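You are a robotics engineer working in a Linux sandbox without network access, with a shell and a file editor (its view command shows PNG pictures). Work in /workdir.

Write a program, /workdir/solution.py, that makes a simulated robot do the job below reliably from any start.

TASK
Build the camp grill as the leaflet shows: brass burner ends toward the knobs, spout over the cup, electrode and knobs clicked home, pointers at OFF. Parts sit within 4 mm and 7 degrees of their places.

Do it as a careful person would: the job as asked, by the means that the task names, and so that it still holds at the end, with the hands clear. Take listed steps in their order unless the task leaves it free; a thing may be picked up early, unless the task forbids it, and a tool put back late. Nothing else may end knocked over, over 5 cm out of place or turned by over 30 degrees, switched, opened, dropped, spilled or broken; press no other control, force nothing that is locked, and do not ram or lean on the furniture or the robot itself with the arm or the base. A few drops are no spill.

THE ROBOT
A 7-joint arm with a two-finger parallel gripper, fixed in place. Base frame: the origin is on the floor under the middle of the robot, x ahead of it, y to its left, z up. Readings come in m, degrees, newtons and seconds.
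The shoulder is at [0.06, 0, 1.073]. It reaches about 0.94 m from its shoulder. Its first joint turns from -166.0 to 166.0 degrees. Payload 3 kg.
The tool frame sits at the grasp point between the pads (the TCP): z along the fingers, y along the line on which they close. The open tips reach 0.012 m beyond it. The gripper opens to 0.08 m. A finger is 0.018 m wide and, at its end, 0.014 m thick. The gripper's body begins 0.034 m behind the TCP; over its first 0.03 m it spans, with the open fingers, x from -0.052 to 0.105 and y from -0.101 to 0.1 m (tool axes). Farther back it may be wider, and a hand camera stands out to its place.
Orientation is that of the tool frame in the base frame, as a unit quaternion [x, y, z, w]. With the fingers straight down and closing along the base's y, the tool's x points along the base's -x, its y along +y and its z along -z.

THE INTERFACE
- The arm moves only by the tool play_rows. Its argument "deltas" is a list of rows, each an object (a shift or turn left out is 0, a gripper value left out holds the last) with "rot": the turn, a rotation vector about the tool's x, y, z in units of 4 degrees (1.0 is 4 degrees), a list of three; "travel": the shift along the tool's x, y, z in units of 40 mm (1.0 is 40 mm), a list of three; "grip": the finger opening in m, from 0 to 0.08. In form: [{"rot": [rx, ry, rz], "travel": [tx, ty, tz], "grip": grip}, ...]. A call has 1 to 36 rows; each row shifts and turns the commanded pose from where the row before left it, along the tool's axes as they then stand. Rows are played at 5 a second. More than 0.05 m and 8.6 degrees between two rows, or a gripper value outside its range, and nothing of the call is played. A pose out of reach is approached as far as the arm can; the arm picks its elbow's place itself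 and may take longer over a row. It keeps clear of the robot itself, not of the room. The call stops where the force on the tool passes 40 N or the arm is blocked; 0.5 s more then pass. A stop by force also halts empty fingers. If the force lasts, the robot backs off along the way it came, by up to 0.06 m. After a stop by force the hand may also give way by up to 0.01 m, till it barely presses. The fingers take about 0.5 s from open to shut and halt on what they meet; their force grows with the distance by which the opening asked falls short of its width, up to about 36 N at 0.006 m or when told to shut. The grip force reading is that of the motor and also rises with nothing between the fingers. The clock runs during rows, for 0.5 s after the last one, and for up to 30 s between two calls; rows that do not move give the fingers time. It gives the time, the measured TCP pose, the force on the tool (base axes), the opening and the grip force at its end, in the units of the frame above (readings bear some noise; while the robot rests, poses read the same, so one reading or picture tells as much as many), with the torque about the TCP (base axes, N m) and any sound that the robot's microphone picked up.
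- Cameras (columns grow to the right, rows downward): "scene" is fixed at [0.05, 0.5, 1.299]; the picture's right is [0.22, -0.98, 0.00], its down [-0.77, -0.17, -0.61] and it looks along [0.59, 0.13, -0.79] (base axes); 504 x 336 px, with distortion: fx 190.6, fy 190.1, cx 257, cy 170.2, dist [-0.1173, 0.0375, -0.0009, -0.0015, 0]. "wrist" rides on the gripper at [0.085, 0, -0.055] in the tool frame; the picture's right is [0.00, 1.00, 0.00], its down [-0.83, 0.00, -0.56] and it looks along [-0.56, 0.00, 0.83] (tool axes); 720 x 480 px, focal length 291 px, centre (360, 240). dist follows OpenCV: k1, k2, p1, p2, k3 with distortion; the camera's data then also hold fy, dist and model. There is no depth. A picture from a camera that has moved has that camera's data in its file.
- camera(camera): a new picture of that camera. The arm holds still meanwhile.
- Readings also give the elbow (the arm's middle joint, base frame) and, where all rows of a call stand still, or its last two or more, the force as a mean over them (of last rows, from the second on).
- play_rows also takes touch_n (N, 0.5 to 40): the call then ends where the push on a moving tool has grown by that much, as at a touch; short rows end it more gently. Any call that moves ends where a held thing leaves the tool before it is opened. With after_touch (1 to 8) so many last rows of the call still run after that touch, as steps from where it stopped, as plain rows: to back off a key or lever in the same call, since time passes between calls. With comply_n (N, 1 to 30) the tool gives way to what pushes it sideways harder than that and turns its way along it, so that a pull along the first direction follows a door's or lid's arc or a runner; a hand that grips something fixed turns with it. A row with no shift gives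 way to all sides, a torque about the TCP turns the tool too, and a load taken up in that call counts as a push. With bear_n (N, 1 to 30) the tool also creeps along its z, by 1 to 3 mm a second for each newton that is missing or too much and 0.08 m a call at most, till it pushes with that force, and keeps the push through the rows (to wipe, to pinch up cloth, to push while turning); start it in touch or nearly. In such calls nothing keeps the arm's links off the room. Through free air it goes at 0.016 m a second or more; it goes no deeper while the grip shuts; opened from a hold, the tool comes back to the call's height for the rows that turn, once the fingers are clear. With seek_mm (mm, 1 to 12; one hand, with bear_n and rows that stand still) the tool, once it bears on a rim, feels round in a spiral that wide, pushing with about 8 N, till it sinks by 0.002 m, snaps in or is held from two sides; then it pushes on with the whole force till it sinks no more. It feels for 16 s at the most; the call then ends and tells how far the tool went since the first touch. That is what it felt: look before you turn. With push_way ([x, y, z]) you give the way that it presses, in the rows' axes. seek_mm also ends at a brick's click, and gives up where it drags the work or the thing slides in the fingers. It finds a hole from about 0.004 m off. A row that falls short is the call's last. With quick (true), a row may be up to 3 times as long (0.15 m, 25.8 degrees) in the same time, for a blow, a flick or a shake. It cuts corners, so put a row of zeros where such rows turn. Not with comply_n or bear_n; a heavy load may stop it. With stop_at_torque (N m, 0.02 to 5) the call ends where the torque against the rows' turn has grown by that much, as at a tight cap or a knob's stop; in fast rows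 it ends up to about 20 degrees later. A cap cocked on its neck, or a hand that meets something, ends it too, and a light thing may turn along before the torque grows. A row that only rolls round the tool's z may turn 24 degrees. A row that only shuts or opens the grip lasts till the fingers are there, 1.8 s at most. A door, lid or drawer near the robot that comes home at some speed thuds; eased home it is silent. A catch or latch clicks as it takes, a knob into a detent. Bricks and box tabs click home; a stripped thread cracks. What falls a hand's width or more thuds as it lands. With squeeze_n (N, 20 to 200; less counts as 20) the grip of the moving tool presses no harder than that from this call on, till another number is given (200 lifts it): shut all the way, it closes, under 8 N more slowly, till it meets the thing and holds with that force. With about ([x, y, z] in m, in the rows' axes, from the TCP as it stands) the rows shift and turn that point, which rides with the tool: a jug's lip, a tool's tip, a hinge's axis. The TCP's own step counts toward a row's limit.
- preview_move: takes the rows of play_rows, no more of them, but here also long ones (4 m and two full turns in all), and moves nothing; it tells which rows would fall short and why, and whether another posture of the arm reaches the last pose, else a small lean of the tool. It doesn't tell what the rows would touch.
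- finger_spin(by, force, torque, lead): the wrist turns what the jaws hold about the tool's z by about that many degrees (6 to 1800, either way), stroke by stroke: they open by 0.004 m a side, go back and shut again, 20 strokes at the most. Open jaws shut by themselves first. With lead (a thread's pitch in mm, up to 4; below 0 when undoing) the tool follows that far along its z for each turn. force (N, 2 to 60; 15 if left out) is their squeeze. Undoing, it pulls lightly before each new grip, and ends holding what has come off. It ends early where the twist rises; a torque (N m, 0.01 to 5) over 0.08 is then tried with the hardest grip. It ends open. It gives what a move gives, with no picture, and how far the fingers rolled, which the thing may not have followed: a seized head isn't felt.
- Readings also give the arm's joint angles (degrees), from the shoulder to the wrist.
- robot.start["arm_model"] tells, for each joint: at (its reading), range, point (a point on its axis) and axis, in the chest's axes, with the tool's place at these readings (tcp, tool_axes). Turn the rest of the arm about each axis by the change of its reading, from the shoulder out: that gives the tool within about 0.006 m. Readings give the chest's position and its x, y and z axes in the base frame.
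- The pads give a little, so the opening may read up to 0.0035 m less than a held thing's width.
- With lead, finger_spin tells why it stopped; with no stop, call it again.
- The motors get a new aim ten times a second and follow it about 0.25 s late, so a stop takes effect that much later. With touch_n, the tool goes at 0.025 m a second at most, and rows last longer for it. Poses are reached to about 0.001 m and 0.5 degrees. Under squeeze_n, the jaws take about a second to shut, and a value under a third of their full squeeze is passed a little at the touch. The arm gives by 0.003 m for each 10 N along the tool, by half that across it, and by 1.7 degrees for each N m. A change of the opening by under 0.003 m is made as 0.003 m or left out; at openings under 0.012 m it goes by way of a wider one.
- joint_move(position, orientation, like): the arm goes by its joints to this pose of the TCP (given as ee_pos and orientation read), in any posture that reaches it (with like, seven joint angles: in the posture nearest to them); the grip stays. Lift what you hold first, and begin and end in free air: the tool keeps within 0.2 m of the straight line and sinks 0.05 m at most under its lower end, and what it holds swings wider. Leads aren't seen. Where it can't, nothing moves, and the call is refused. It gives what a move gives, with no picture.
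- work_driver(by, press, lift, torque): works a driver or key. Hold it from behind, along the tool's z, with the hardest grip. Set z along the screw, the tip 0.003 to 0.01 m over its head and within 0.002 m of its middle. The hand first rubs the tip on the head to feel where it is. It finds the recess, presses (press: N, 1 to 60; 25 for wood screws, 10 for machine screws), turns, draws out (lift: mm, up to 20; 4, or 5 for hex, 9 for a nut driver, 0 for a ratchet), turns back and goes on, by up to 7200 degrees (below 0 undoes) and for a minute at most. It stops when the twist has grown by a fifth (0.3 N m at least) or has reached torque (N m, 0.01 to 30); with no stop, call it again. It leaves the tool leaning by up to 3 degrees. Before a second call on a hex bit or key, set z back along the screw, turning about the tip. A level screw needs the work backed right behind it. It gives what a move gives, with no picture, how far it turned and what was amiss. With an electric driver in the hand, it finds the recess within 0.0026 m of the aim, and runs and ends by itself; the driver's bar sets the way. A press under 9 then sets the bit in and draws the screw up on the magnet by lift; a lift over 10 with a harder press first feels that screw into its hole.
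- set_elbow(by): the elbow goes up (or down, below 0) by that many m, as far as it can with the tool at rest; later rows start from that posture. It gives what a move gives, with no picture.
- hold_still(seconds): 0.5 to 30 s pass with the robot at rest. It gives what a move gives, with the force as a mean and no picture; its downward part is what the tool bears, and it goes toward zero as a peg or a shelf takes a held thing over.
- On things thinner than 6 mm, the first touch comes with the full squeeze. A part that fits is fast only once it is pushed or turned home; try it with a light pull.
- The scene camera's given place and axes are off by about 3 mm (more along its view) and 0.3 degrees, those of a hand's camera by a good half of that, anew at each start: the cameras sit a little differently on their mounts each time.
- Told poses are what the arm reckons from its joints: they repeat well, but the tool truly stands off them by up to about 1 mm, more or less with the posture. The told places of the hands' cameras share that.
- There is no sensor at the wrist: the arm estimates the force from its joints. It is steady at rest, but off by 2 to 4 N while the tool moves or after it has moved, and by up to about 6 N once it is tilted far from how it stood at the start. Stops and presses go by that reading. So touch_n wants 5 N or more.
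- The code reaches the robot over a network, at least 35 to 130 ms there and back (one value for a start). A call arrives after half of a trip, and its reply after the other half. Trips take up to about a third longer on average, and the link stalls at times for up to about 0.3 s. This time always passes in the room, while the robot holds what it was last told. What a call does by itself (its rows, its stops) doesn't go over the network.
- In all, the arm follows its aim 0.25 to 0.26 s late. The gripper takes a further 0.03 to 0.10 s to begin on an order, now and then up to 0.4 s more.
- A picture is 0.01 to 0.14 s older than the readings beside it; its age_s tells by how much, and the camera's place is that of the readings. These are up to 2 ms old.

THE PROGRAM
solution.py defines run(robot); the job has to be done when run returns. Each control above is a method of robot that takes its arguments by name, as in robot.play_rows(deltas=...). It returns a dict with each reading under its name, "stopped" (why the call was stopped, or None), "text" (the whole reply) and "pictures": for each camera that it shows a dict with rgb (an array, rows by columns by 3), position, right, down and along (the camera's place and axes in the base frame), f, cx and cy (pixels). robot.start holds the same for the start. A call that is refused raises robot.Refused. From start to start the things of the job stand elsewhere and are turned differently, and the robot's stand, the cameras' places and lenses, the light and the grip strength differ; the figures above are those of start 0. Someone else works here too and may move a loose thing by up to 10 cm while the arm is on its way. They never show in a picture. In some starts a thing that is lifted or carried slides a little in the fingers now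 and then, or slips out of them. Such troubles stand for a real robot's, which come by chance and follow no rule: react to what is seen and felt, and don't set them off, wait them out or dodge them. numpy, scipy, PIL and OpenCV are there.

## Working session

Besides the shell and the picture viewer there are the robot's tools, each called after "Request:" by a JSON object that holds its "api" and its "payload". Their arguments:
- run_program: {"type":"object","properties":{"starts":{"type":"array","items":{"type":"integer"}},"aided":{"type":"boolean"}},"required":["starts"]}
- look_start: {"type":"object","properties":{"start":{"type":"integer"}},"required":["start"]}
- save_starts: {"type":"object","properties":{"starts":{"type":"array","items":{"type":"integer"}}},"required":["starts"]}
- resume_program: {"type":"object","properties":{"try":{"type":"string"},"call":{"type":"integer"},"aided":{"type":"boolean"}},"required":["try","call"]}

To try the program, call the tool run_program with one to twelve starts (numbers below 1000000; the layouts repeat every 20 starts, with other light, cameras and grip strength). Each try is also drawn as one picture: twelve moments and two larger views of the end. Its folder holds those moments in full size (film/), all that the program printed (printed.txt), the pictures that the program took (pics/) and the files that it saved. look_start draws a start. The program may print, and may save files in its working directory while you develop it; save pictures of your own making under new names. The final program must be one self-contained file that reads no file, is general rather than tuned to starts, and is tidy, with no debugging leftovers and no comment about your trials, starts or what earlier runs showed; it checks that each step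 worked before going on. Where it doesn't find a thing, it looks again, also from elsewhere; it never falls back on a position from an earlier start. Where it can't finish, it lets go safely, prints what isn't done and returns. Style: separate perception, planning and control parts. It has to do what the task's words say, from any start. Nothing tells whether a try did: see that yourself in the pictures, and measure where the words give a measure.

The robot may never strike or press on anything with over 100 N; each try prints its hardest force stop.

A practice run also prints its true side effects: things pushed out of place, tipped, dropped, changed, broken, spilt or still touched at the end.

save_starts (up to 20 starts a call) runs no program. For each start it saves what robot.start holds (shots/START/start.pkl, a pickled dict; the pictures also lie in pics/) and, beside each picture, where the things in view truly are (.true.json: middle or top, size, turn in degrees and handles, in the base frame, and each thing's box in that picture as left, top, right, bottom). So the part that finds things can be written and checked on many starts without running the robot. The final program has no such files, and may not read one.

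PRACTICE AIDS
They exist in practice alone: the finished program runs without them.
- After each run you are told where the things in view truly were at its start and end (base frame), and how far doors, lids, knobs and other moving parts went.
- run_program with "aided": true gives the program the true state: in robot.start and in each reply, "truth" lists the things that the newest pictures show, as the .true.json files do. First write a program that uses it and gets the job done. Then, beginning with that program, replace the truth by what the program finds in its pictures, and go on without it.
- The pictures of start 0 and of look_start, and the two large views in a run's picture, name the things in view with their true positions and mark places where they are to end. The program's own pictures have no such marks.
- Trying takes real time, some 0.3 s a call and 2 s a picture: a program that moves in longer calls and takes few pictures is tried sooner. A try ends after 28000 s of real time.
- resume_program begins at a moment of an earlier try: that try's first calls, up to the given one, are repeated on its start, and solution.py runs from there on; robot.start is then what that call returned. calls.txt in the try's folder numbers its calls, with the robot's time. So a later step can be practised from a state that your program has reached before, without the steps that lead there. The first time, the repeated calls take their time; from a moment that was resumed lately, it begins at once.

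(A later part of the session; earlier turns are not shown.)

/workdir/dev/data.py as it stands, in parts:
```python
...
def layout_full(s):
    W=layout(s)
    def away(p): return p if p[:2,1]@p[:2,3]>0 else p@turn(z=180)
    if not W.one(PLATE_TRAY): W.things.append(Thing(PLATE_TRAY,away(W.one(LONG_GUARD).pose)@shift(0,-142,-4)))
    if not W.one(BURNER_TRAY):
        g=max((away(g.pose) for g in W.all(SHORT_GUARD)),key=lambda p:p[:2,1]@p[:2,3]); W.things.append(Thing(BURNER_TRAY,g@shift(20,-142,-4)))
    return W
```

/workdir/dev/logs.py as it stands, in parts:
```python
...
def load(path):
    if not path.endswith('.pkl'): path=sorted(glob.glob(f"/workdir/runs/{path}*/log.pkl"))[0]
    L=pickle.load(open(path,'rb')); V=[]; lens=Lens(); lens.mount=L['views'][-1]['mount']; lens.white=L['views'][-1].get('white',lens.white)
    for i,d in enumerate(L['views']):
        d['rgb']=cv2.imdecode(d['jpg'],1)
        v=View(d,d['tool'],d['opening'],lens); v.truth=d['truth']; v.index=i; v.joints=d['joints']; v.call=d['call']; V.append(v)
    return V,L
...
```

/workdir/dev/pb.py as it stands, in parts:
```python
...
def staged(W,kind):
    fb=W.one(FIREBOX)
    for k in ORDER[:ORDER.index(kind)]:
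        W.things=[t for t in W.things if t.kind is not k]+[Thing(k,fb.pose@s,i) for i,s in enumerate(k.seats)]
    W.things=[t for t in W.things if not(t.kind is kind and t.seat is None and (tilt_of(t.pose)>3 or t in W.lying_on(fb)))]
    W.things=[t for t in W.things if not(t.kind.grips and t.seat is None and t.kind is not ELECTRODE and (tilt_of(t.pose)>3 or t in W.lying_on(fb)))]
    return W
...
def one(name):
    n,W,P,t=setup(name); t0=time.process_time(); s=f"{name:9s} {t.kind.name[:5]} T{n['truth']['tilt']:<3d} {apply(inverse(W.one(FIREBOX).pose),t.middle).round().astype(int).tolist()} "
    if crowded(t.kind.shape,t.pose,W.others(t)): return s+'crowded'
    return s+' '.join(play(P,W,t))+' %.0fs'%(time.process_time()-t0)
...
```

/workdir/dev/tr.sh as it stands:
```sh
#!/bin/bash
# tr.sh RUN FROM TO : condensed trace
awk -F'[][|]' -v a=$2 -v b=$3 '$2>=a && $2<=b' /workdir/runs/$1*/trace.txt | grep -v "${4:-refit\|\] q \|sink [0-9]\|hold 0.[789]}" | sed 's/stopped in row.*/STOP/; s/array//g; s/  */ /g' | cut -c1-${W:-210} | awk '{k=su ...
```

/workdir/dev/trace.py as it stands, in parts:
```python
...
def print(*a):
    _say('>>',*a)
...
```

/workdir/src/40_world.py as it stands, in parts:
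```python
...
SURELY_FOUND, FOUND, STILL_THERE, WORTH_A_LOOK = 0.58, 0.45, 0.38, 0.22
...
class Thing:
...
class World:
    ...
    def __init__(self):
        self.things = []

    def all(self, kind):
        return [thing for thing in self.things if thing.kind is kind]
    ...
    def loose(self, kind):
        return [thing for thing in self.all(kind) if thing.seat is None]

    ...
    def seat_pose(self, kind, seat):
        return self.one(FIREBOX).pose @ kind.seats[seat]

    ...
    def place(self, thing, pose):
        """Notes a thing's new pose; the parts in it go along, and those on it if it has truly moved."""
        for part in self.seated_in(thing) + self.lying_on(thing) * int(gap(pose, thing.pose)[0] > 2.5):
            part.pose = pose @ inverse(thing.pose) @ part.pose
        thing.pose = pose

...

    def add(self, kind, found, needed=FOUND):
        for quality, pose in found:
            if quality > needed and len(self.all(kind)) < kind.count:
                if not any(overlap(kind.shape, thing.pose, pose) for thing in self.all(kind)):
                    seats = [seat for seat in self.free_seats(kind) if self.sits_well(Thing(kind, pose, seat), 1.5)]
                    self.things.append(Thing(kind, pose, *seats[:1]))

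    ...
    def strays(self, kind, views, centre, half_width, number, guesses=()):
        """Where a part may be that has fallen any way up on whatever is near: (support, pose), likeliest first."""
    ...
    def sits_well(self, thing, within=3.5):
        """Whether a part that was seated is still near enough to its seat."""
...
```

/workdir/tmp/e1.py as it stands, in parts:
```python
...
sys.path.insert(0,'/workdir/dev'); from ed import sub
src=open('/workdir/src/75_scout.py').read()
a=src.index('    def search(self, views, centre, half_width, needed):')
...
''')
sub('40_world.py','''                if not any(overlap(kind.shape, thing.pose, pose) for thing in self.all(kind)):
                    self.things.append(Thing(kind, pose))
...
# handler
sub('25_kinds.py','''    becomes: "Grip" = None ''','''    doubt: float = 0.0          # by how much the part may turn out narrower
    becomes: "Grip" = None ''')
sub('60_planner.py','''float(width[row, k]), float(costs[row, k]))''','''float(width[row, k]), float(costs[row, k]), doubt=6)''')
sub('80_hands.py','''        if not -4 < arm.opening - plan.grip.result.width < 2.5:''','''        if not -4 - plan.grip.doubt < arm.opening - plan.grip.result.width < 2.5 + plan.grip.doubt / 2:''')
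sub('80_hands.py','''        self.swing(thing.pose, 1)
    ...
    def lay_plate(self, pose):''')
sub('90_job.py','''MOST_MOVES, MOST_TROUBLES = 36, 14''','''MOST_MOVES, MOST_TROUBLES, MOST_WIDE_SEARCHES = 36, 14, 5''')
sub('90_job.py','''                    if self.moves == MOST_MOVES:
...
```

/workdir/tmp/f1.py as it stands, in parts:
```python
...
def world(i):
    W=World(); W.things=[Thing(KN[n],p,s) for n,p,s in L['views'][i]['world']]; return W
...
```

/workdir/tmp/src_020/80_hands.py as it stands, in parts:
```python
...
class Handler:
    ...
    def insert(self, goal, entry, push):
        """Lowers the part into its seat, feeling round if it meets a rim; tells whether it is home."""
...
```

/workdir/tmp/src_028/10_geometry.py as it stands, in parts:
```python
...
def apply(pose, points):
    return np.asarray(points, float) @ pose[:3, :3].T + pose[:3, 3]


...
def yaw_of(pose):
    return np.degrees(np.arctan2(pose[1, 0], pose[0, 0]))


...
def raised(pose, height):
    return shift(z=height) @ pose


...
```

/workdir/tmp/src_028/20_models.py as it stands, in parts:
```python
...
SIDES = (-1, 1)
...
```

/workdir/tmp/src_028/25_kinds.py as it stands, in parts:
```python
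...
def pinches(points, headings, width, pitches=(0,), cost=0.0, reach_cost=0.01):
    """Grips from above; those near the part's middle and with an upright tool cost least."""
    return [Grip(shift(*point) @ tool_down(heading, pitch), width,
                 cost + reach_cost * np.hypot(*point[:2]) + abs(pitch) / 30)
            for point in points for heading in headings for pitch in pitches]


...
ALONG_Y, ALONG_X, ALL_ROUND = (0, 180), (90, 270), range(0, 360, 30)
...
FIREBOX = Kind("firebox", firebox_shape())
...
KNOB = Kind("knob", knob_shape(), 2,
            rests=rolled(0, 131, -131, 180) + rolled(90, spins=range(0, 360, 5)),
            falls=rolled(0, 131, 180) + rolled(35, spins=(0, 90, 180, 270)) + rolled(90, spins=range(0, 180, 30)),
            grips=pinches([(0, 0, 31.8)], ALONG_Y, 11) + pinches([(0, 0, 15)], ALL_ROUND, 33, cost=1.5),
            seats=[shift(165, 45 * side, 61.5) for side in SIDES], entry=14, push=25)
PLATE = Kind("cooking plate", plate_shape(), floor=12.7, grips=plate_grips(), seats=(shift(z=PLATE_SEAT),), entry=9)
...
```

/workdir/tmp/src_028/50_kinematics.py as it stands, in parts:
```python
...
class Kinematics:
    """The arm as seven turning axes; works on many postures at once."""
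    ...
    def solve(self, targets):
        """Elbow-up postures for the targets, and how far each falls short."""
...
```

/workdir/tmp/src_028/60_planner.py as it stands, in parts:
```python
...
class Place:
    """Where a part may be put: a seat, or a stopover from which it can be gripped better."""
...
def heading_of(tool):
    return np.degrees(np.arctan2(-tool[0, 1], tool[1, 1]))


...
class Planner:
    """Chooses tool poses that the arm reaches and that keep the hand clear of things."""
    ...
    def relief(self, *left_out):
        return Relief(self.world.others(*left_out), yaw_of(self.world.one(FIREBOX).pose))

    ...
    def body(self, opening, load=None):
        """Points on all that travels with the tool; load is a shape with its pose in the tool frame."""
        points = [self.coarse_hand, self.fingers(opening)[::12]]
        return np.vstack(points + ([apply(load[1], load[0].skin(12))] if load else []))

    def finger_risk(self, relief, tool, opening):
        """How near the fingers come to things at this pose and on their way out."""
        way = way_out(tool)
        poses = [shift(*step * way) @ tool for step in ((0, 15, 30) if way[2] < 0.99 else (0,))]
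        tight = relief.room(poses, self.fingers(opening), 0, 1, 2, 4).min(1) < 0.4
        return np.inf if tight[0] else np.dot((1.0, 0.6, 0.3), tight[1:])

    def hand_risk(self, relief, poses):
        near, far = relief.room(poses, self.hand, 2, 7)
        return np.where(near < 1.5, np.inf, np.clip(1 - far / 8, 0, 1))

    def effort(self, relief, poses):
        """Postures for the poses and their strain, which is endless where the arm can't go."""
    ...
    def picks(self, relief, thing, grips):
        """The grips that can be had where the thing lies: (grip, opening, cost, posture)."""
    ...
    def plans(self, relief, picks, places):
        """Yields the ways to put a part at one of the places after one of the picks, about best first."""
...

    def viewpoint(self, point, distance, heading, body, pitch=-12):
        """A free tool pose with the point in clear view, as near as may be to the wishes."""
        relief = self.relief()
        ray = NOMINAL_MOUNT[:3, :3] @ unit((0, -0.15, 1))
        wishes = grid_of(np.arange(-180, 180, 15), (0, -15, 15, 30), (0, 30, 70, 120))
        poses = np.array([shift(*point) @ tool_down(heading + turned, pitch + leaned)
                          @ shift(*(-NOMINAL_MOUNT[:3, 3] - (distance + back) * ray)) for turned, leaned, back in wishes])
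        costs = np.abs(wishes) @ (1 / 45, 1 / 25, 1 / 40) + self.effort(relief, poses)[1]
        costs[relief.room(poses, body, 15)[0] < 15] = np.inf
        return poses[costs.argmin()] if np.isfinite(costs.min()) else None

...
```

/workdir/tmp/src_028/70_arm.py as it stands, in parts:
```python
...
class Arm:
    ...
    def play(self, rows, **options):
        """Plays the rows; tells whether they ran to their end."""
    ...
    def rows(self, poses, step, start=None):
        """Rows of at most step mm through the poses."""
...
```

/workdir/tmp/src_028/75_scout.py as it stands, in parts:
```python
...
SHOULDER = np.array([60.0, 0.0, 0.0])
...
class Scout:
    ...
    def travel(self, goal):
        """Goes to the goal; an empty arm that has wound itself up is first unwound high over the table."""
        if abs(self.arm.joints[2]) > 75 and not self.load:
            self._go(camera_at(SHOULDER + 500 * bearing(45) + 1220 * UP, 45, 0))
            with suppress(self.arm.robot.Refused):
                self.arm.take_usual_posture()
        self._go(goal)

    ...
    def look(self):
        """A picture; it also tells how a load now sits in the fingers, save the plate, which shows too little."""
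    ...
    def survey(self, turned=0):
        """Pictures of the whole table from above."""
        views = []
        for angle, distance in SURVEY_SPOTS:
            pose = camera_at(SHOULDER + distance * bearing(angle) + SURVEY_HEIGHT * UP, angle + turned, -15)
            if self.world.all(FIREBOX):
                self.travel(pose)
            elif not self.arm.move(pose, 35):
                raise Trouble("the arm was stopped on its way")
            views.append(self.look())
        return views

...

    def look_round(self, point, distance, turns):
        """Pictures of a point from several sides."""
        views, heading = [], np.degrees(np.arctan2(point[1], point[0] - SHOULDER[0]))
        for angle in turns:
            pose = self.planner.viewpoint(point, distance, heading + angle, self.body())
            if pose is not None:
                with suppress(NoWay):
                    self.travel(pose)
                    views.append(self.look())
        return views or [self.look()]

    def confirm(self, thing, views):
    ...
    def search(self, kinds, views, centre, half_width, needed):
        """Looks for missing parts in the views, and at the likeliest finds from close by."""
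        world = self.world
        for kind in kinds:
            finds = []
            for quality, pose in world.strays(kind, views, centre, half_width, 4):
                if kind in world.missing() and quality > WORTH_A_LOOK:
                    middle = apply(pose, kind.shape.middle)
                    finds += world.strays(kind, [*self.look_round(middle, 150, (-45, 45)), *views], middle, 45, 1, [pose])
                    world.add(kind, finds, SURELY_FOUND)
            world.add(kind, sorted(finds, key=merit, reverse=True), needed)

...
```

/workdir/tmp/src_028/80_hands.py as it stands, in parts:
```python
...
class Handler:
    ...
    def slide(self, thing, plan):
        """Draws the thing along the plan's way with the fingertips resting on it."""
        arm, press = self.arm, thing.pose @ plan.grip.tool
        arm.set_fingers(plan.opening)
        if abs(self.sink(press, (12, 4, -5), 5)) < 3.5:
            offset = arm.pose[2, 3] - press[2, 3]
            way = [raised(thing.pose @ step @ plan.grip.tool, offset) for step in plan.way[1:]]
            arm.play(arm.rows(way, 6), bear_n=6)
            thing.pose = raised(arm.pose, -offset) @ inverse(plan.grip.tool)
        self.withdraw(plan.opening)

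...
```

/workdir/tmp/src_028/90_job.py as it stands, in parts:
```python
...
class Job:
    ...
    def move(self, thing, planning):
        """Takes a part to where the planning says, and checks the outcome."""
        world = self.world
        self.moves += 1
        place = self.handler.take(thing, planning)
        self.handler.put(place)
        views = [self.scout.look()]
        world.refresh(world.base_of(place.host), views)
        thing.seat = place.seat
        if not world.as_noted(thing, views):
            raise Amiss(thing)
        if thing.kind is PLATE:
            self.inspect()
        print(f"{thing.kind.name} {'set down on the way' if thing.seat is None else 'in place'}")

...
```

```bash
cd /workdir/dev; export OMP_NUM_THREADS=1; cat > ../tmp/k1.py <<'EOF'
import sys; sys.path.insert(0,'/workdir/dev')
from pb import *
n=pickle.load(open('/workdir/tmp/cases/028_8_6.pkl','rb')); K=Kinematics(*n['arm'])
for s in range(20):
    W=layout_full(s); staged(W,KNOB); P=Planner(K,W); out=[]
    for t in W.loose(KNOB):
        R=P.relief(t); picks=P.picks(R,t,KNOB.grips[:2])
        for seat in (0,1):
            pl=list(P.plans(R,picks,[Place(W.one(FIREBOX),KNOB.seats[seat],14,seat)]))
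            out.append('%d:%s'%(len(picks),'%.1f'%pl[0].cost if pl else '--'))
    print(s,round(yaw_of(W.one(FIREBOX).pose)),[round(yaw_of(t.pose)) for t in W.loose(KNOB)],out)
EOF
python3 ../tmp/k1.py; cat ../src/50_kinematics.py | tail -45
```

```text
0 -140 [-45, -45] ['2:0.2', '2:0.2', '2:0.2', '2:0.2']
1 -47 [-45, -39] ['2:0.3', '2:0.3', '2:0.3', '2:0.3']
2 -43 [-44, -44] ['2:0.3', '2:0.3', '2:0.3', '2:0.3']
3 139 [-45, -45] ['2:0.6', '2:0.6', '2:0.6', '2:0.6']
4 -45 [-28, -45] ['2:0.3', '2:0.3', '2:0.3', '2:0.3']
5 -45 [-45, -45] ['2:0.3', '2:0.3', '2:0.3', '2:0.3']
6 134 [-45, -45] ['2:0.6', '2:0.6', '2:0.6', '2:0.6']
7 -46 [82, 48] ['2:0.3', '2:0.3', '2:0.2', '2:0.3']
8 -140 [-45, 137] ['2:--', '2:--', '2:--', '2:--']
9 47 [-44, -44] ['2:0.7', '2:0.7', '2:0.7', '2:0.7']
10 -48 [81, -45] ['2:0.3', '2:0.3', '2:0.3', '2:0.3']
11 -45 [-45, -45] ['2:0.4', '2:0.4', '2:0.4', '2:0.4']
12 -45 [-45, 128] ['2:0.3', '2:0.3', '2:0.4', '2:0.4']
13 -134 [-45, -45] ['2:1.1', '2:0.8', '2:1.1', '2:0.8']
14 -41 [-45, -45] ['2:0.3', '2:0.3', '2:0.3', '2:0.3']
15 -44 [-45, -45] ['2:0.3', '2:0.3', '2:0.3', '2:0.3']
16 -46 [-45, -45] ['2:0.3', '2:0.3', '2:0.3', '2:0.3']
17 -45 [100, -24] ['2:0.3', '2:0.3', '2:0.2', '2:0.2']
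18 -142 [-45, -45] ['2:1.0', '2:0.7', '2:1.0', '2:0.7']
19 -46 [-45, -45] ['2:0.3', '2:0.3', '2:0.3', '2:0.3']
            rotation = rotation @ (np.eye(3) + np.sin(angle) * cross + (1 - np.cos(angle)) * (cross @ cross))
            position = anchors[-1] - rotation @ self.anchors[k]
        poses = np.tile(np.eye(4), (len(angles), 1, 1))
        poses[:, :3, :3] = rotation @ self.home[:3, :3]
        poses[:, :3, 3] = rotation @ self.home[:3, 3] + position
        return poses, np.stack(anchors, 1), np.stack(axes, 1)

    def refine(self, targets, joints, steps=40, margin=3.0):
        """Joint angles for the targets near the given ones, and how far each falls short."""
        targets, joints = np.asarray(targets), np.array(joints, float)
        for step in range(steps + 1):
            poses, anchors, axes = self.forward(joints)
            swing = Rotation.from_matrix(targets[:, :3, :3] @ poses[:, :3, :3].transpose(0, 2, 1)).as_rotvec()
            error = np.c_[(targets[:, :3, 3] - poses[:, :3, 3]) / 300, swing]
            if step == steps:
                return joints, 300 * np.linalg.norm(error, axis=1)
            jacobian = np.concatenate([np.cross(axes, poses[:, None, :3, 3] - anchors) / 300, axes], 2)
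            room = np.minimum(joints - self.low, self.high - joints) - margin
            give = np.clip(room / 15, 0.05, 1.0)[:, :, None] * jacobian
            solver = give @ np.linalg.inv(jacobian.transpose(0, 2, 1) @ give + 1e-3 * np.eye(6))
            wish = np.zeros_like(joints)
            if step < steps - 10:
                wish[:, 2] = -0.3 * np.radians(joints[:, 2])
                wish += np.radians(np.clip(self.low + 25 - joints, 0, None) - np.clip(joints - self.high + 25, 0, None))
            change = wish + (solver @ (error - (wish[:, None] @ jacobian)[:, 0])[:, :, None])[:, :, 0]
            change /= np.maximum(1, np.abs(change).max(1, keepdims=True) / 0.35)
            joints = np.clip(joints + np.degrees(change), self.low + margin, self.high - margin)

    def solve(self, targets):
        """Elbow-up postures for the targets, and how far each falls short."""
        targets = np.asarray(targets)
        offset = targets[:, :3, 3] - 200 * targets[:, :3, 2] - self.anchors[0]
        seeds = np.tile([0.0, 15, 0, 115, 0, 50, 0], (len(targets), 1))
        seeds[:, 0] = np.degrees(np.arctan2(offset[:, 1], offset[:, 0]))
        heading = np.degrees(np.arctan2(-targets[:, 0, 1], targets[:, 1, 1]))
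        middle = (self.low[6] + self.high[6]) / 2
        seeds[:, 6] = np.clip(middle + wrap(seeds[:, 0] - heading - middle), self.low[6] + 5, self.high[6] - 5)
        return self.refine(targets, seeds)

    def strain(self, joints):
        """Zero for an easy posture; grows near the joints' ends and at full stretch."""
        room = np.minimum(joints - self.low, self.high - joints)
        cramped = (np.clip(1 - room / 20, 0, None) ** 2).sum(-1)
        stretched = np.clip((55 - joints[..., 3]) / 20, 0, None) ** 2
        return cramped + stretched + 0.3 * (joints[..., 2] / 60) ** 2 + 0.1 * (joints[..., 6] / 180) ** 2
```

```bash
cd /workdir/dev; export OMP_NUM_THREADS=1; cat > ../tmp/k2.py <<'EOF'
import sys; sys.path.insert(0,'/workdir/dev')
from pb import *
n=pickle.load(open('/workdir/tmp/cases/028_8_6.pkl','rb')); K=Kinematics(*n['arm']); print(K.low,K.high)
for s in (8,13):
  W=layout_full(s); staged(W,KNOB); P=Planner(K,W); t=W.loose(KNOB)[0]; R=P.relief(t)
  for seat in (0,1):
    for g in KNOB.grips[:2]+pinches([(0,0,32.5)],ALONG_Y,11,(-10,10)):
        tool=W.seat_pose(KNOB,seat)@g.tool; q,sh=K.solve([tool,raised(tool,70)])
        print(s,seat,tool[:3,3].round(),round(heading_of(tool)),P.finger_risk(R,tool,14.5),P.hand_risk(R,[tool]),P.effort(R,[tool,raised(tool,70)])[1].round(1),q[0].round(),sh.round(1))
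EOF
python3 ../tmp/k2.py
```

```text
[-164.  -99. -164.    6. -164.  -33. -209.] [164.  99. 164. 174. 164. 179. 119.]
8 0 [278. 197. 833.] -140 0.0 [0.] [inf inf] [  41.   -8.    1.  171.    1.   13. -178.] [45.  24.3]
8 0 [278. 197. 833.] 40 0.0 [0.] [inf inf] [ 41.  -8.   1. 171.   1.  13.   2.] [45.1 17.7]
8 0 [278. 197. 834.] -140 0.0 [0.] [inf inf] [  48.   -4.  -24.  171.  -62.   -1. -133.] [40.8 28. ]
8 0 [278. 197. 834.] -140 0.0 [0.] [0.6 0.6] [  42.   -6.    0.  168.    1.   27. -179.] [0. 0.]
8 0 [278. 197. 834.] 40 0.0 [0.] [0.5 0.5] [ 42.  -6.   0. 168.   1.  27.   1.] [0. 0.]
8 0 [278. 197. 834.] 40 0.0 [0.] [inf inf] [ 48.  -4. -24. 171. -62.  -1.  47.] [40.8 28.1]
8 1 [336. 128. 833.] -140 0.0 [0.] [inf  1.] [  45.   -6.  -24.  171.  -11.   13. -188.] [20.9  0. ]
8 1 [336. 128. 833.] 40 0.0 [0.] [inf inf] [ 25.  -6.   0. 171.   0.  13. -15.] [23.2 19.4]
8 1 [336. 128. 834.] -140 0.0 [0.] [1.3 inf] [  92.  -30.  -94.  169.  -88.   23. -138.] [0.  6.1]
8 1 [336. 128. 834.] -140 0.0 [0.] [0.5 0.5] [  28.   -4.   -3.  167.   -6.   27. -189.] [0. 0.]
8 1 [336. 128. 834.] 40 0.0 [0.] [0.4 0.4] [ 26.  -4.  -1. 167.  -6.  27. -10.] [0. 0.]
8 1 [336. 128. 834.] 40 0.0 [0.] [inf inf] [ 24.  -3.  16. 171.  62.   1. -62.] [18.8  5.7]
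13 0 [282. 253. 833.] -134 0.0 [0.] [0.5 0.5] [  49.   -2.    0.  167.   -0.   15. -177.] [0. 0.]
13 0 [282. 253. 833.] 46 0.0 [0.] [0.4 0.4] [ 49.  -2.   0. 167.  -0.  15.   3.] [0. 0.]
13 0 [282. 253. 834.] -134 0.0 [0.] [inf 0.9] [  20.   -1.   24.  171.  -17.   -2. -165.] [14.1  0. ]
13 0 [282. 253. 834.] -134 0.0 [0.] [0.2 0.2] [  49.    0.    0.  161.    1.   29. -178.] [0. 0.]
13 0 [282. 253. 834.] 46 0.0 [0.] [0.1 0.1] [ 49.  -0.   0. 161.   1.  29.   2.] [0. 0.]
13 0 [282. 253. 834.] 46 0.0 [0.] [inf 0.9] [ 20.  -1.  24. 171. -17.  -2.  16.] [14.2  0. ]
13 1 [347. 190. 833.] -134 0.0 [0.] [0.5 0.5] [  35.   -1.   -1.  166.   -0.   15. -192.] [0. 0.]
13 1 [347. 190. 833.] 46 0.0 [0.] [0.4 0.3] [ 34.  -1.   0. 166.  -0.  15. -12.] [0. 0.]
13 1 [347. 190. 834.] -134 0.0 [0.] [inf 0.9] [ 113.   -2.  -77.  171.   15.   -0. -205.] [0.5 0. ]
13 1 [347. 190. 834.] -134 0.0 [0.] [0.2 0.2] [  33.    1.    0.  160.   -4.   29. -188.] [0. 0.]
13 1 [347. 190. 834.] 46 0.0 [0.] [0.1 0.1] [ 34.   1.   0. 160.  -4.  29.  -8.] [0. 0.]
13 1 [347. 190. 834.] 46 0.0 [0.] [0.6 0.7] [ 48.   0.  -5. 169.  39.   1. -43.] [0. 0.]
```

```bash
cd /workdir/dev; export OMP_NUM_THREADS=1; cat bench.py; cat logs.py | head -30; grep -n "def solid" -B3 -A75 ../src/20_models.py | head -120
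```

```text
# bench.py [pattern...] : finding of fallen parts on the saved cases
from data import *
import multiprocessing as mp, os
KN={k.name:k for k in KD.values()}
def case(name):
    n=pickle.load(open(f'/workdir/tmp/cases/{name}.pkl','rb')); lens=Lens(); lens.mount=n['mount']; lens.white=n['white']; V=[]
    for i,d in enumerate(n['views']):
        d['rgb']=cv2.imdecode(d['jpg'],1); v=View(d,d['tool'],d['opening'],lens); v.index=i; V.append(v)
    W=World(); W.things=[Thing(KN[k],p,s) for k,p,s in n['world']]
    return n,W,KN[n['kind']],V[:n['far']],V[n['far']:]
def names(pats):
    out=[]
    for f in sorted(glob.glob('/workdir/tmp/cases/*.pkl')):
        nm=os.path.basename(f)[:-4]; n=pickle.load(open(f,'rb'))
        if n['close'] and (not pats or any(p==nm or (not p[0].isdigit() and p in n['kind']) for p in pats)): out.append((n['kind'],nm))
    return [nm for _,nm in sorted(out)]
def err(kind,p,T):
    d=np.linalg.norm(apply(p,kind.shape.middle)-apply(T,kind.shape.middle))
    alike=turned_alike(kind,T,5)+([T@turn(z=180)] if kind is KNOB else [])
    return d,min(gap(p,q)[1] for q in alike)
def one(name):
    n,W,kind,far,close=case(name); T=pickle.load(open(f'/workdir/tmp/true/{name}.pkl','rb')); t0=time.process_time()
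    D=[p for q,p in W.strays(kind,far,n['point'],170,4)]; O=W.others(); U=[unexplained(v,O) for v in far]
    s=f"{name[4:]:6s} {kind.name[:5]} T{n['truth']['tilt']:<4d}E{weighed(U,kind.shape,T,O)[0]:.0f} "+' '.join('[%.0f %.2f d%.0f]'%(weighed(U,kind.shape,p,O)[0],support(U,kind.shape,p,O,.6),err(kind,p,T)[0]) for p in D[:2])
    near=[k for k,p in enumerate(D) if err(kind,p,T)[0]<45]
    if near:
        q,p=W.strays(kind,close+far,apply(D[near[0]],kind.shape.middle),45,1,[D[near[0]]])[0]; d,a=err(kind,p,T); s+=' #%d -> %.2f d%.1f a%.0f'%(near[0],q,d,a)+' BAD'*int(d>2.5 or a>8)
        pickle.dump(p,open(f'/workdir/tmp/poses/{name}.pkl','wb'))
    else: s+=' MISSED'
    return s+f' {time.process_time()-t0:.0f}s'
if __name__=='__main__':
    os.makedirs('/workdir/tmp/poses',exist_ok=True); cv2.setNumThreads(1)
    with mp.Pool(2) as P:
        for s in P.imap(one,names(sys.argv[1:])): print(s,flush=True)
from lib import *
def load(path):
    if not path.endswith('.pkl'): path=sorted(glob.glob(f"/workdir/runs/{path}*/log.pkl"))[0]
    L=pickle.load(open(path,'rb')); V=[]; lens=Lens(); lens.mount=L['views'][-1]['mount']; lens.white=L['views'][-1].get('white',lens.white)
    for i,d in enumerate(L['views']):
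        d['rgb']=cv2.imdecode(d['jpg'],1)
        v=View(d,d['tool'],d['opening'],lens); v.truth=d['truth']; v.index=i; v.joints=d['joints']; v.call=d['call']; V.append(v)
    return V,L
def show(V,cols=3,sc=.9,out='/workdir/tmp/a.png',crop=None):
    ims=[]
    for v in V:
        im=np.clip(v.rgb*v.gain,0,255)[...,::-1]
        im=(255*(im/255.)**.8).astype(np.uint8)[::-1,::-1]
        if crop: im=im[crop[1]:crop[3],crop[0]:crop[2]]
        im=cv2.resize(im,None,fx=sc,fy=sc,interpolation=cv2.INTER_CUBIC if sc>1 else cv2.INTER_AREA).copy()
        cv2.putText(im,str(v.index),(5,20),0,.6,(0,255,255),2); ims.append(im)
    grid(ims,cols,out)
if __name__=='__main__':
    V,L=load(sys.argv[1]); idx=[]
    for a in sys.argv[5:]: idx+= list(range(int(a.split(':')[0]),int(a.split(':')[1]))) if ':' in a else [int(a)]
    show([V[i] for i in idx if i<len(V)],int(sys.argv[2]),float(sys.argv[3]),crop=None if sys.argv[4]=='-' else list(map(int,sys.argv[4].split(','))))
```

```bash
cd /workdir/dev; export OMP_NUM_THREADS=1; python3 cv.py 4 380 70 028_8_1:0,1,2,3,4 028_3_1:1,2,3,4 027_7_2:2,3,4;  W=200 ./tr.sh 028_start3 120 330 | grep -v "plan burner ('1[0.]"
```

```text
[120|v23] >> electrode in place
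[120|v23] seat electrode [0.3 0.4 0.5]
[135|v25] closed o19.2 F [ 0.5 -0.4 1.6]
[140|v26] DROP burner 0.52 [528. 277.1 835.2]
[142|v26] >> let go on purpose: burner
[142|v26] RECOVER let go on purpose: burner None [527.9 277. 850.7] None
[158|v29] stray burner [('0.67', ([541. , 265.5, 759.2]), '48 3'), ('0.33', ([657.1, 397.4, 777.3]), '-131 172'), ('0.23', ([577.6, 147.6, 771.4]), '-45 134')] TRUE [([0.586, 0.133, 0.752], -45.0, 0),
[166|v31] stray burner [('0.70', ([541.2, 264.5, 763.9]), '48 83')] TRUE [([0.586, 0.133, 0.752], -45.0, 0), ([0.541, 0.265, 0.764], 48.0, 90)]
[166|v31] plan burner ('2.7 o25.0 w20.0', ([ 0., 0., 16.]), 'h-45', 'p0', None, ('firebox', 1, 0))
[182|v33] closed o19.2 F [ 1. -0.1 0.4]
[198|v36] sink -5 err [0.2 0.3 0.8] [-0.1 0.1 -0.2] F [-0.3 1.1 0.4] STOP
[198|v36] lower True short 0.8 clicks 1
[203|v37] >> burner in place
[203|v37] seat burner [-0. -0.5 0.4]
[211|v39] plan burner ('14.5 o31.0 w17.0', ([-83.7, -11.7, 6.7]), 'h48', 'p0', None, ('cooking plate', None, 90))
[211|v39] hindrance None
[211|v39] plan burner ('14.5 o31.0 w17.0', ([-83.7, -11.7, 6.7]), 'h48', 'p0', None, ('cooking plate', None, 90))
[215|v40] plan burner ('14.8 o30.1 w16.1', ([-83.4, -16.3, 7.1]), 'h48', 'p0', None, ('cooking plate', None, 90))
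[219|v41] plan burner ('14.8 o30.1 w16.1', ([-83.4, -16.3, 7.1]), 'h48', 'p0', None, ('cooking plate', None, 90))
[226|v41] closed o15.4 F [ 0.4 -0.1 1. ]
[229|v42] hold 0.10 [-0. 0. -0. 0. 0. 0.] o15.4 F [-0.4 -1. -1. ]
[231|v42] DROP burner 0.09 [539. 284.6 848.9]
[233|v42] >> let go on purpose: burner
[233|v42] RECOVER let go on purpose: burner None [479.6 225.2 861.5] None
[249|v45] stray burner [('0.94', ([524. , 290.9, 749.9]), '48 82'), ('0.22', ([352. , 245.3, 727.7]), '135 96'), ('0.20', ([637.9, 203.9, 735.6]), '-45 75')] TRUE [([0.434, 0.385, 0.777], 138.0, 0), (
[257|v47] stray burner [('0.79', ([524.1, 290.9, 749.9]), '48 83')] TRUE [([0.434, 0.385, 0.777], 138.0, 0), ([0.524, 0.291, 0.75], 48.0, 90)]
[265|v49] plan burner ('21.2 o30.2 w16.2', ([-95.9, 17.8, 9.2]), 'h48', 'p0', None, ('burner tray', None, 42))
[265|v49] hindrance None
[265|v49] plan burner ('21.2 o30.2 w16.2', ([-95.9, 17.8, 9.2]), 'h48', 'p0', None, ('burner tray', None, 42))
[269|v50] plan burner None
[269|v50] >> the burner can't be gripped where it lies
[269|v50] RECOVER the burner can't be gripped where it lies None [459.7 220.5 866.7] None
[285|v53] >> WRITTEN OFF burner
[285|v53] RECOVER WRITTEN OFF burner None [520.9 311.6 892.2] None
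[301|v56] plan flame shield ('0.5 o54.0 w40.0', ([ 0., 0., 14.]), 'h-45', 'p0', None, ('firebox', 0, 0))
[316|v58] closed o39.5 F [0.4 0.5 1.7]
[317|v58] >> a part slipped from the fingers
[317|v58] RECOVER a part slipped from the fingers None [666.7 210.6 787.9] STOP
```

View /workdir/tmp/a.png

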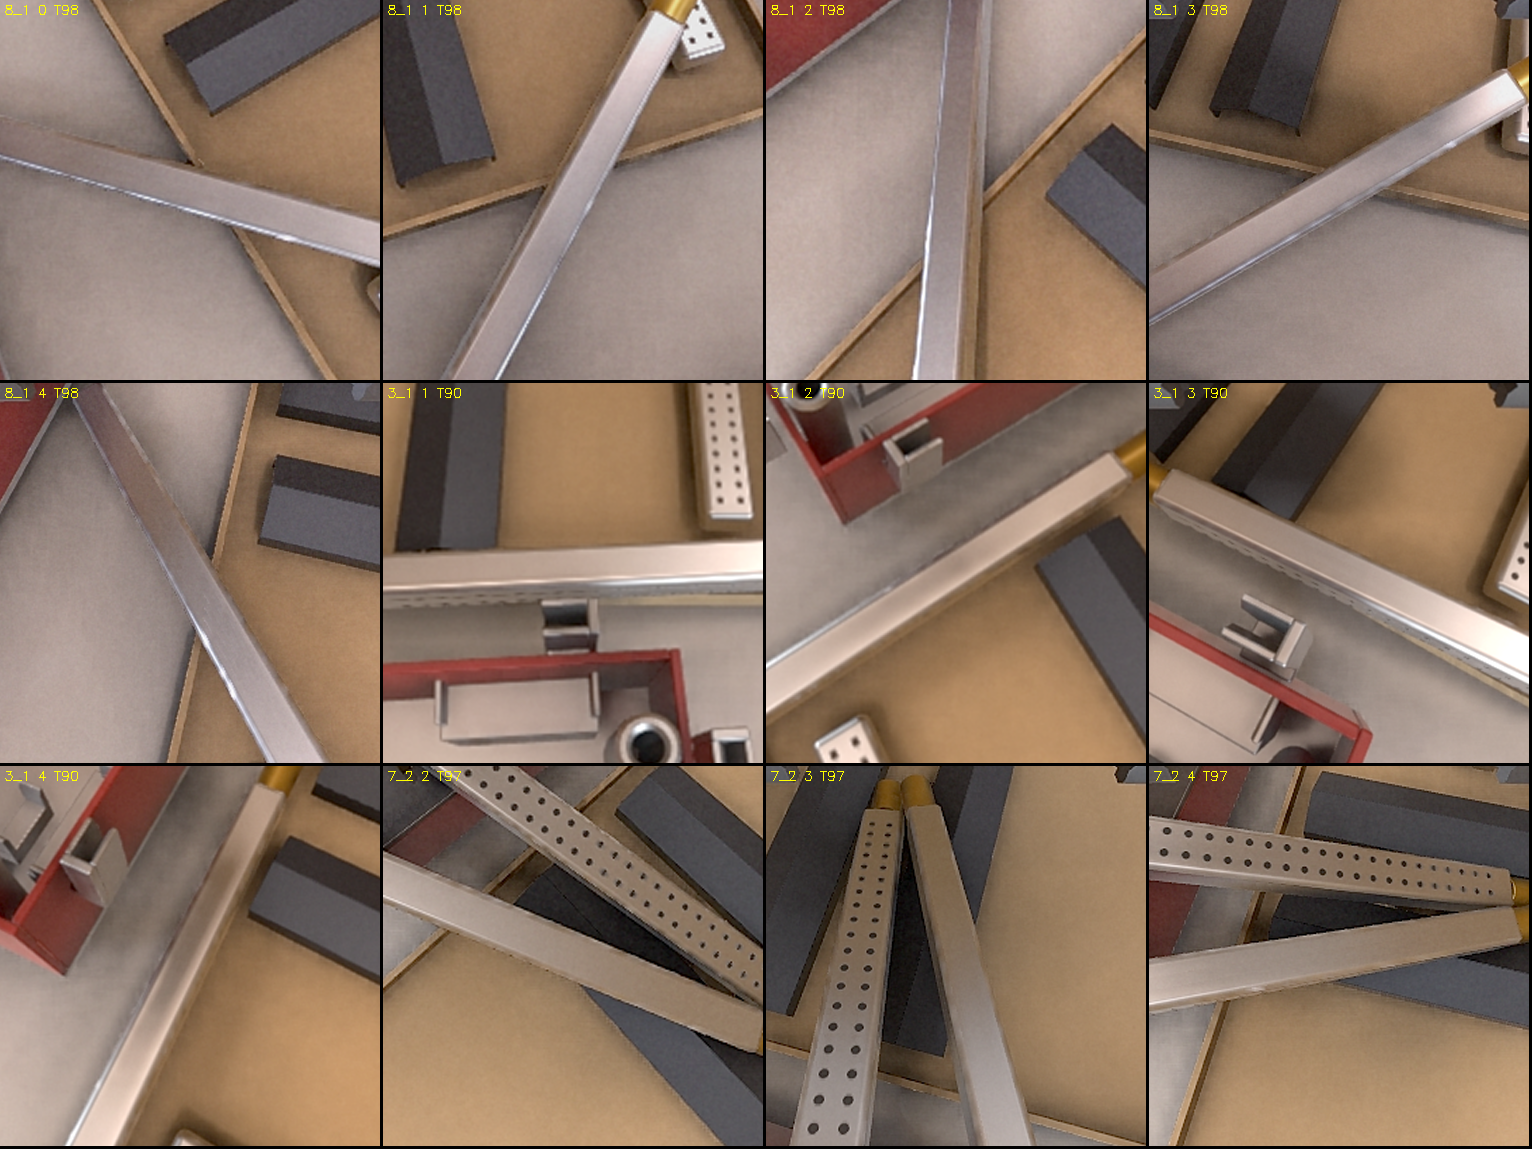

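```bash
cd /workdir; cat > tmp/e2.py <<'EOF'
import sys
sys.path.insert(0,'/workdir/dev'); from ed import sub
sub('25_kinds.py','''grips=pinches([(0, 0, 31.8)], ALONG_Y, 11) + pinches([(0, 0, 15)], ALL_ROUND, 33, cost=1.5),
''','''grips=pinches([(0, 0, 31.8)], ALONG_Y, 11) + pinches([(0, 0, 32.6)], ALONG_Y, 11, (-10, 10), 0.8),
            spare_grips=pinches([(0, 0, 15)], ALL_ROUND, 33, cost=1.5),
''')
sub('40_world.py','''        self.things = []
''','''        self.things = []
        self.filled = set()     # the seats that parts have been put in: (kind, number)
''')
sub('40_world.py','''    def add(self, kind, found, needed=FOUND):
''','''    def add(self, kind, found, needed=FOUND):
        """Notes the finds that are good enough. One in a seat counts as seated, unless it has yet to be clicked home."""
''')
sub('40_world.py','''if self.sits_well(Thing(kind, pose, seat), 1.5)]''','''if self.sits_well(Thing(kind, pose, seat), 2)
                             and (not kind.push or (kind, seat) in self.filled)]''')
sub('90_job.py','''        thing.seat = place.seat
''','''        thing.seat = place.seat
        world.filled.add((thing.kind, place.seat))
''')
sub('75_scout.py','''    def look_round(self, point, distance, turns):
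        """Pictures of a point from several sides."""
        views, heading = [], np.degrees(np.arctan2(point[1], point[0] - SHOULDER[0]))
        for angle in turns:
            pose = self.planner.viewpoint(point, distance, heading + angle, self.body())
            if pose is not None:
                with suppress(NoWay):
                    self.travel(pose)
                    views.append(self.look())
        return views or [self.look()]
''','''    def look_from(self, point, distance, ways):
        """Pictures of a point; ways are the tool's headings and pitches."""
        views = []
        for heading, pitch in ways:
            pose = self.planner.viewpoint(point, distance, heading, pitch, self.body())
            if pose is not None:
                with suppress(NoWay):
                    self.travel(pose)
                    views.append(self.look())
        return views or [self.look()]

    def look_round(self, point, distance, turns):
        """Pictures of a point from nearly above, with the camera turned by these angles from facing outward."""
        outward = np.degrees(np.arctan2(point[1], point[0] - SHOULDER[0]))
        return self.look_from(point, distance, [(outward + angle, -12) for angle in turns])

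    def look_closely(self, shape, pose):
        """Pictures of a thing from above and slantwise from both its sides."""
        middle = apply(pose, shape.middle)
        return self.look_round(middle, 140, (0,)) + self.look_from(middle, 150, [(yaw_of(pose) + 90 * side, 12) for side in SIDES])
''')
sub('75_scout.py','''                    middle = apply(pose, kind.shape.middle)
                    finds += world.strays(kind, [*self.look_round(middle, 150, (-45, 45)), *views], middle, 45, 1, [pose])
''','''                    close = self.look_closely(kind.shape, pose)
                    finds += world.strays(kind, [*close, *views], apply(pose, kind.shape.middle), 45, 1, [pose])
''')
sub('60_planner.py','''def viewpoint(self, point, distance, heading, body, pitch=-12):''','''def viewpoint(self, point, distance, heading, pitch, body):''')
sub('60_planner.py','''(0, -15, 15, 30), (0, 30, 70, 120))''','''(0, -15, 15, -30 * np.sign(pitch)), (0, 30, 70, 120))''')
sub('80_hands.py','''        views = []
        for distance, aside in ((100, thing.kind.aside), (35, 0), (35, 0), (35, 0)):
            plan = planning(thing)
''','''        views, plan = [], None
        for distance, aside in ((100, thing.kind.aside), (35, 0), (35, 0), (35, 0)):
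            plan = planning(thing) or plan
''')
sub('80_hands.py','''arm.play(arm.rows(way, 6), bear_n=6)''','''arm.play(arm.rows(way, 6), bear_n=6, push_way=(-press[2, :3]).tolist())''')
EOF
python3 tmp/e2.py; python3 dev/lint.py; cd dev; export OMP_NUM_THREADS=1; sed -i 's/KNOB.grips\[:2\]/KNOB.grips/' ../tmp/k1.py; python3 ../tmp/k1.py | sed -n '1p;9p;14p;19p'; cd ..; python3 dev/build.py dev/spy.py dev/trace.py
```

```text
unknown attrs set()
long lines 4 lines 2532
0 -140 [-45, -45] ['6:0.2', '6:0.2', '6:0.2', '6:0.2']
8 -140 [-45, 137] ['6:2.3', '6:2.0', '6:2.8', '6:2.6']
13 -134 [-45, -45] ['6:1.1', '6:0.8', '6:1.1', '6:0.8']
18 -142 [-45, -45] ['6:1.0', '6:0.7', '6:1.0', '6:0.7']
```

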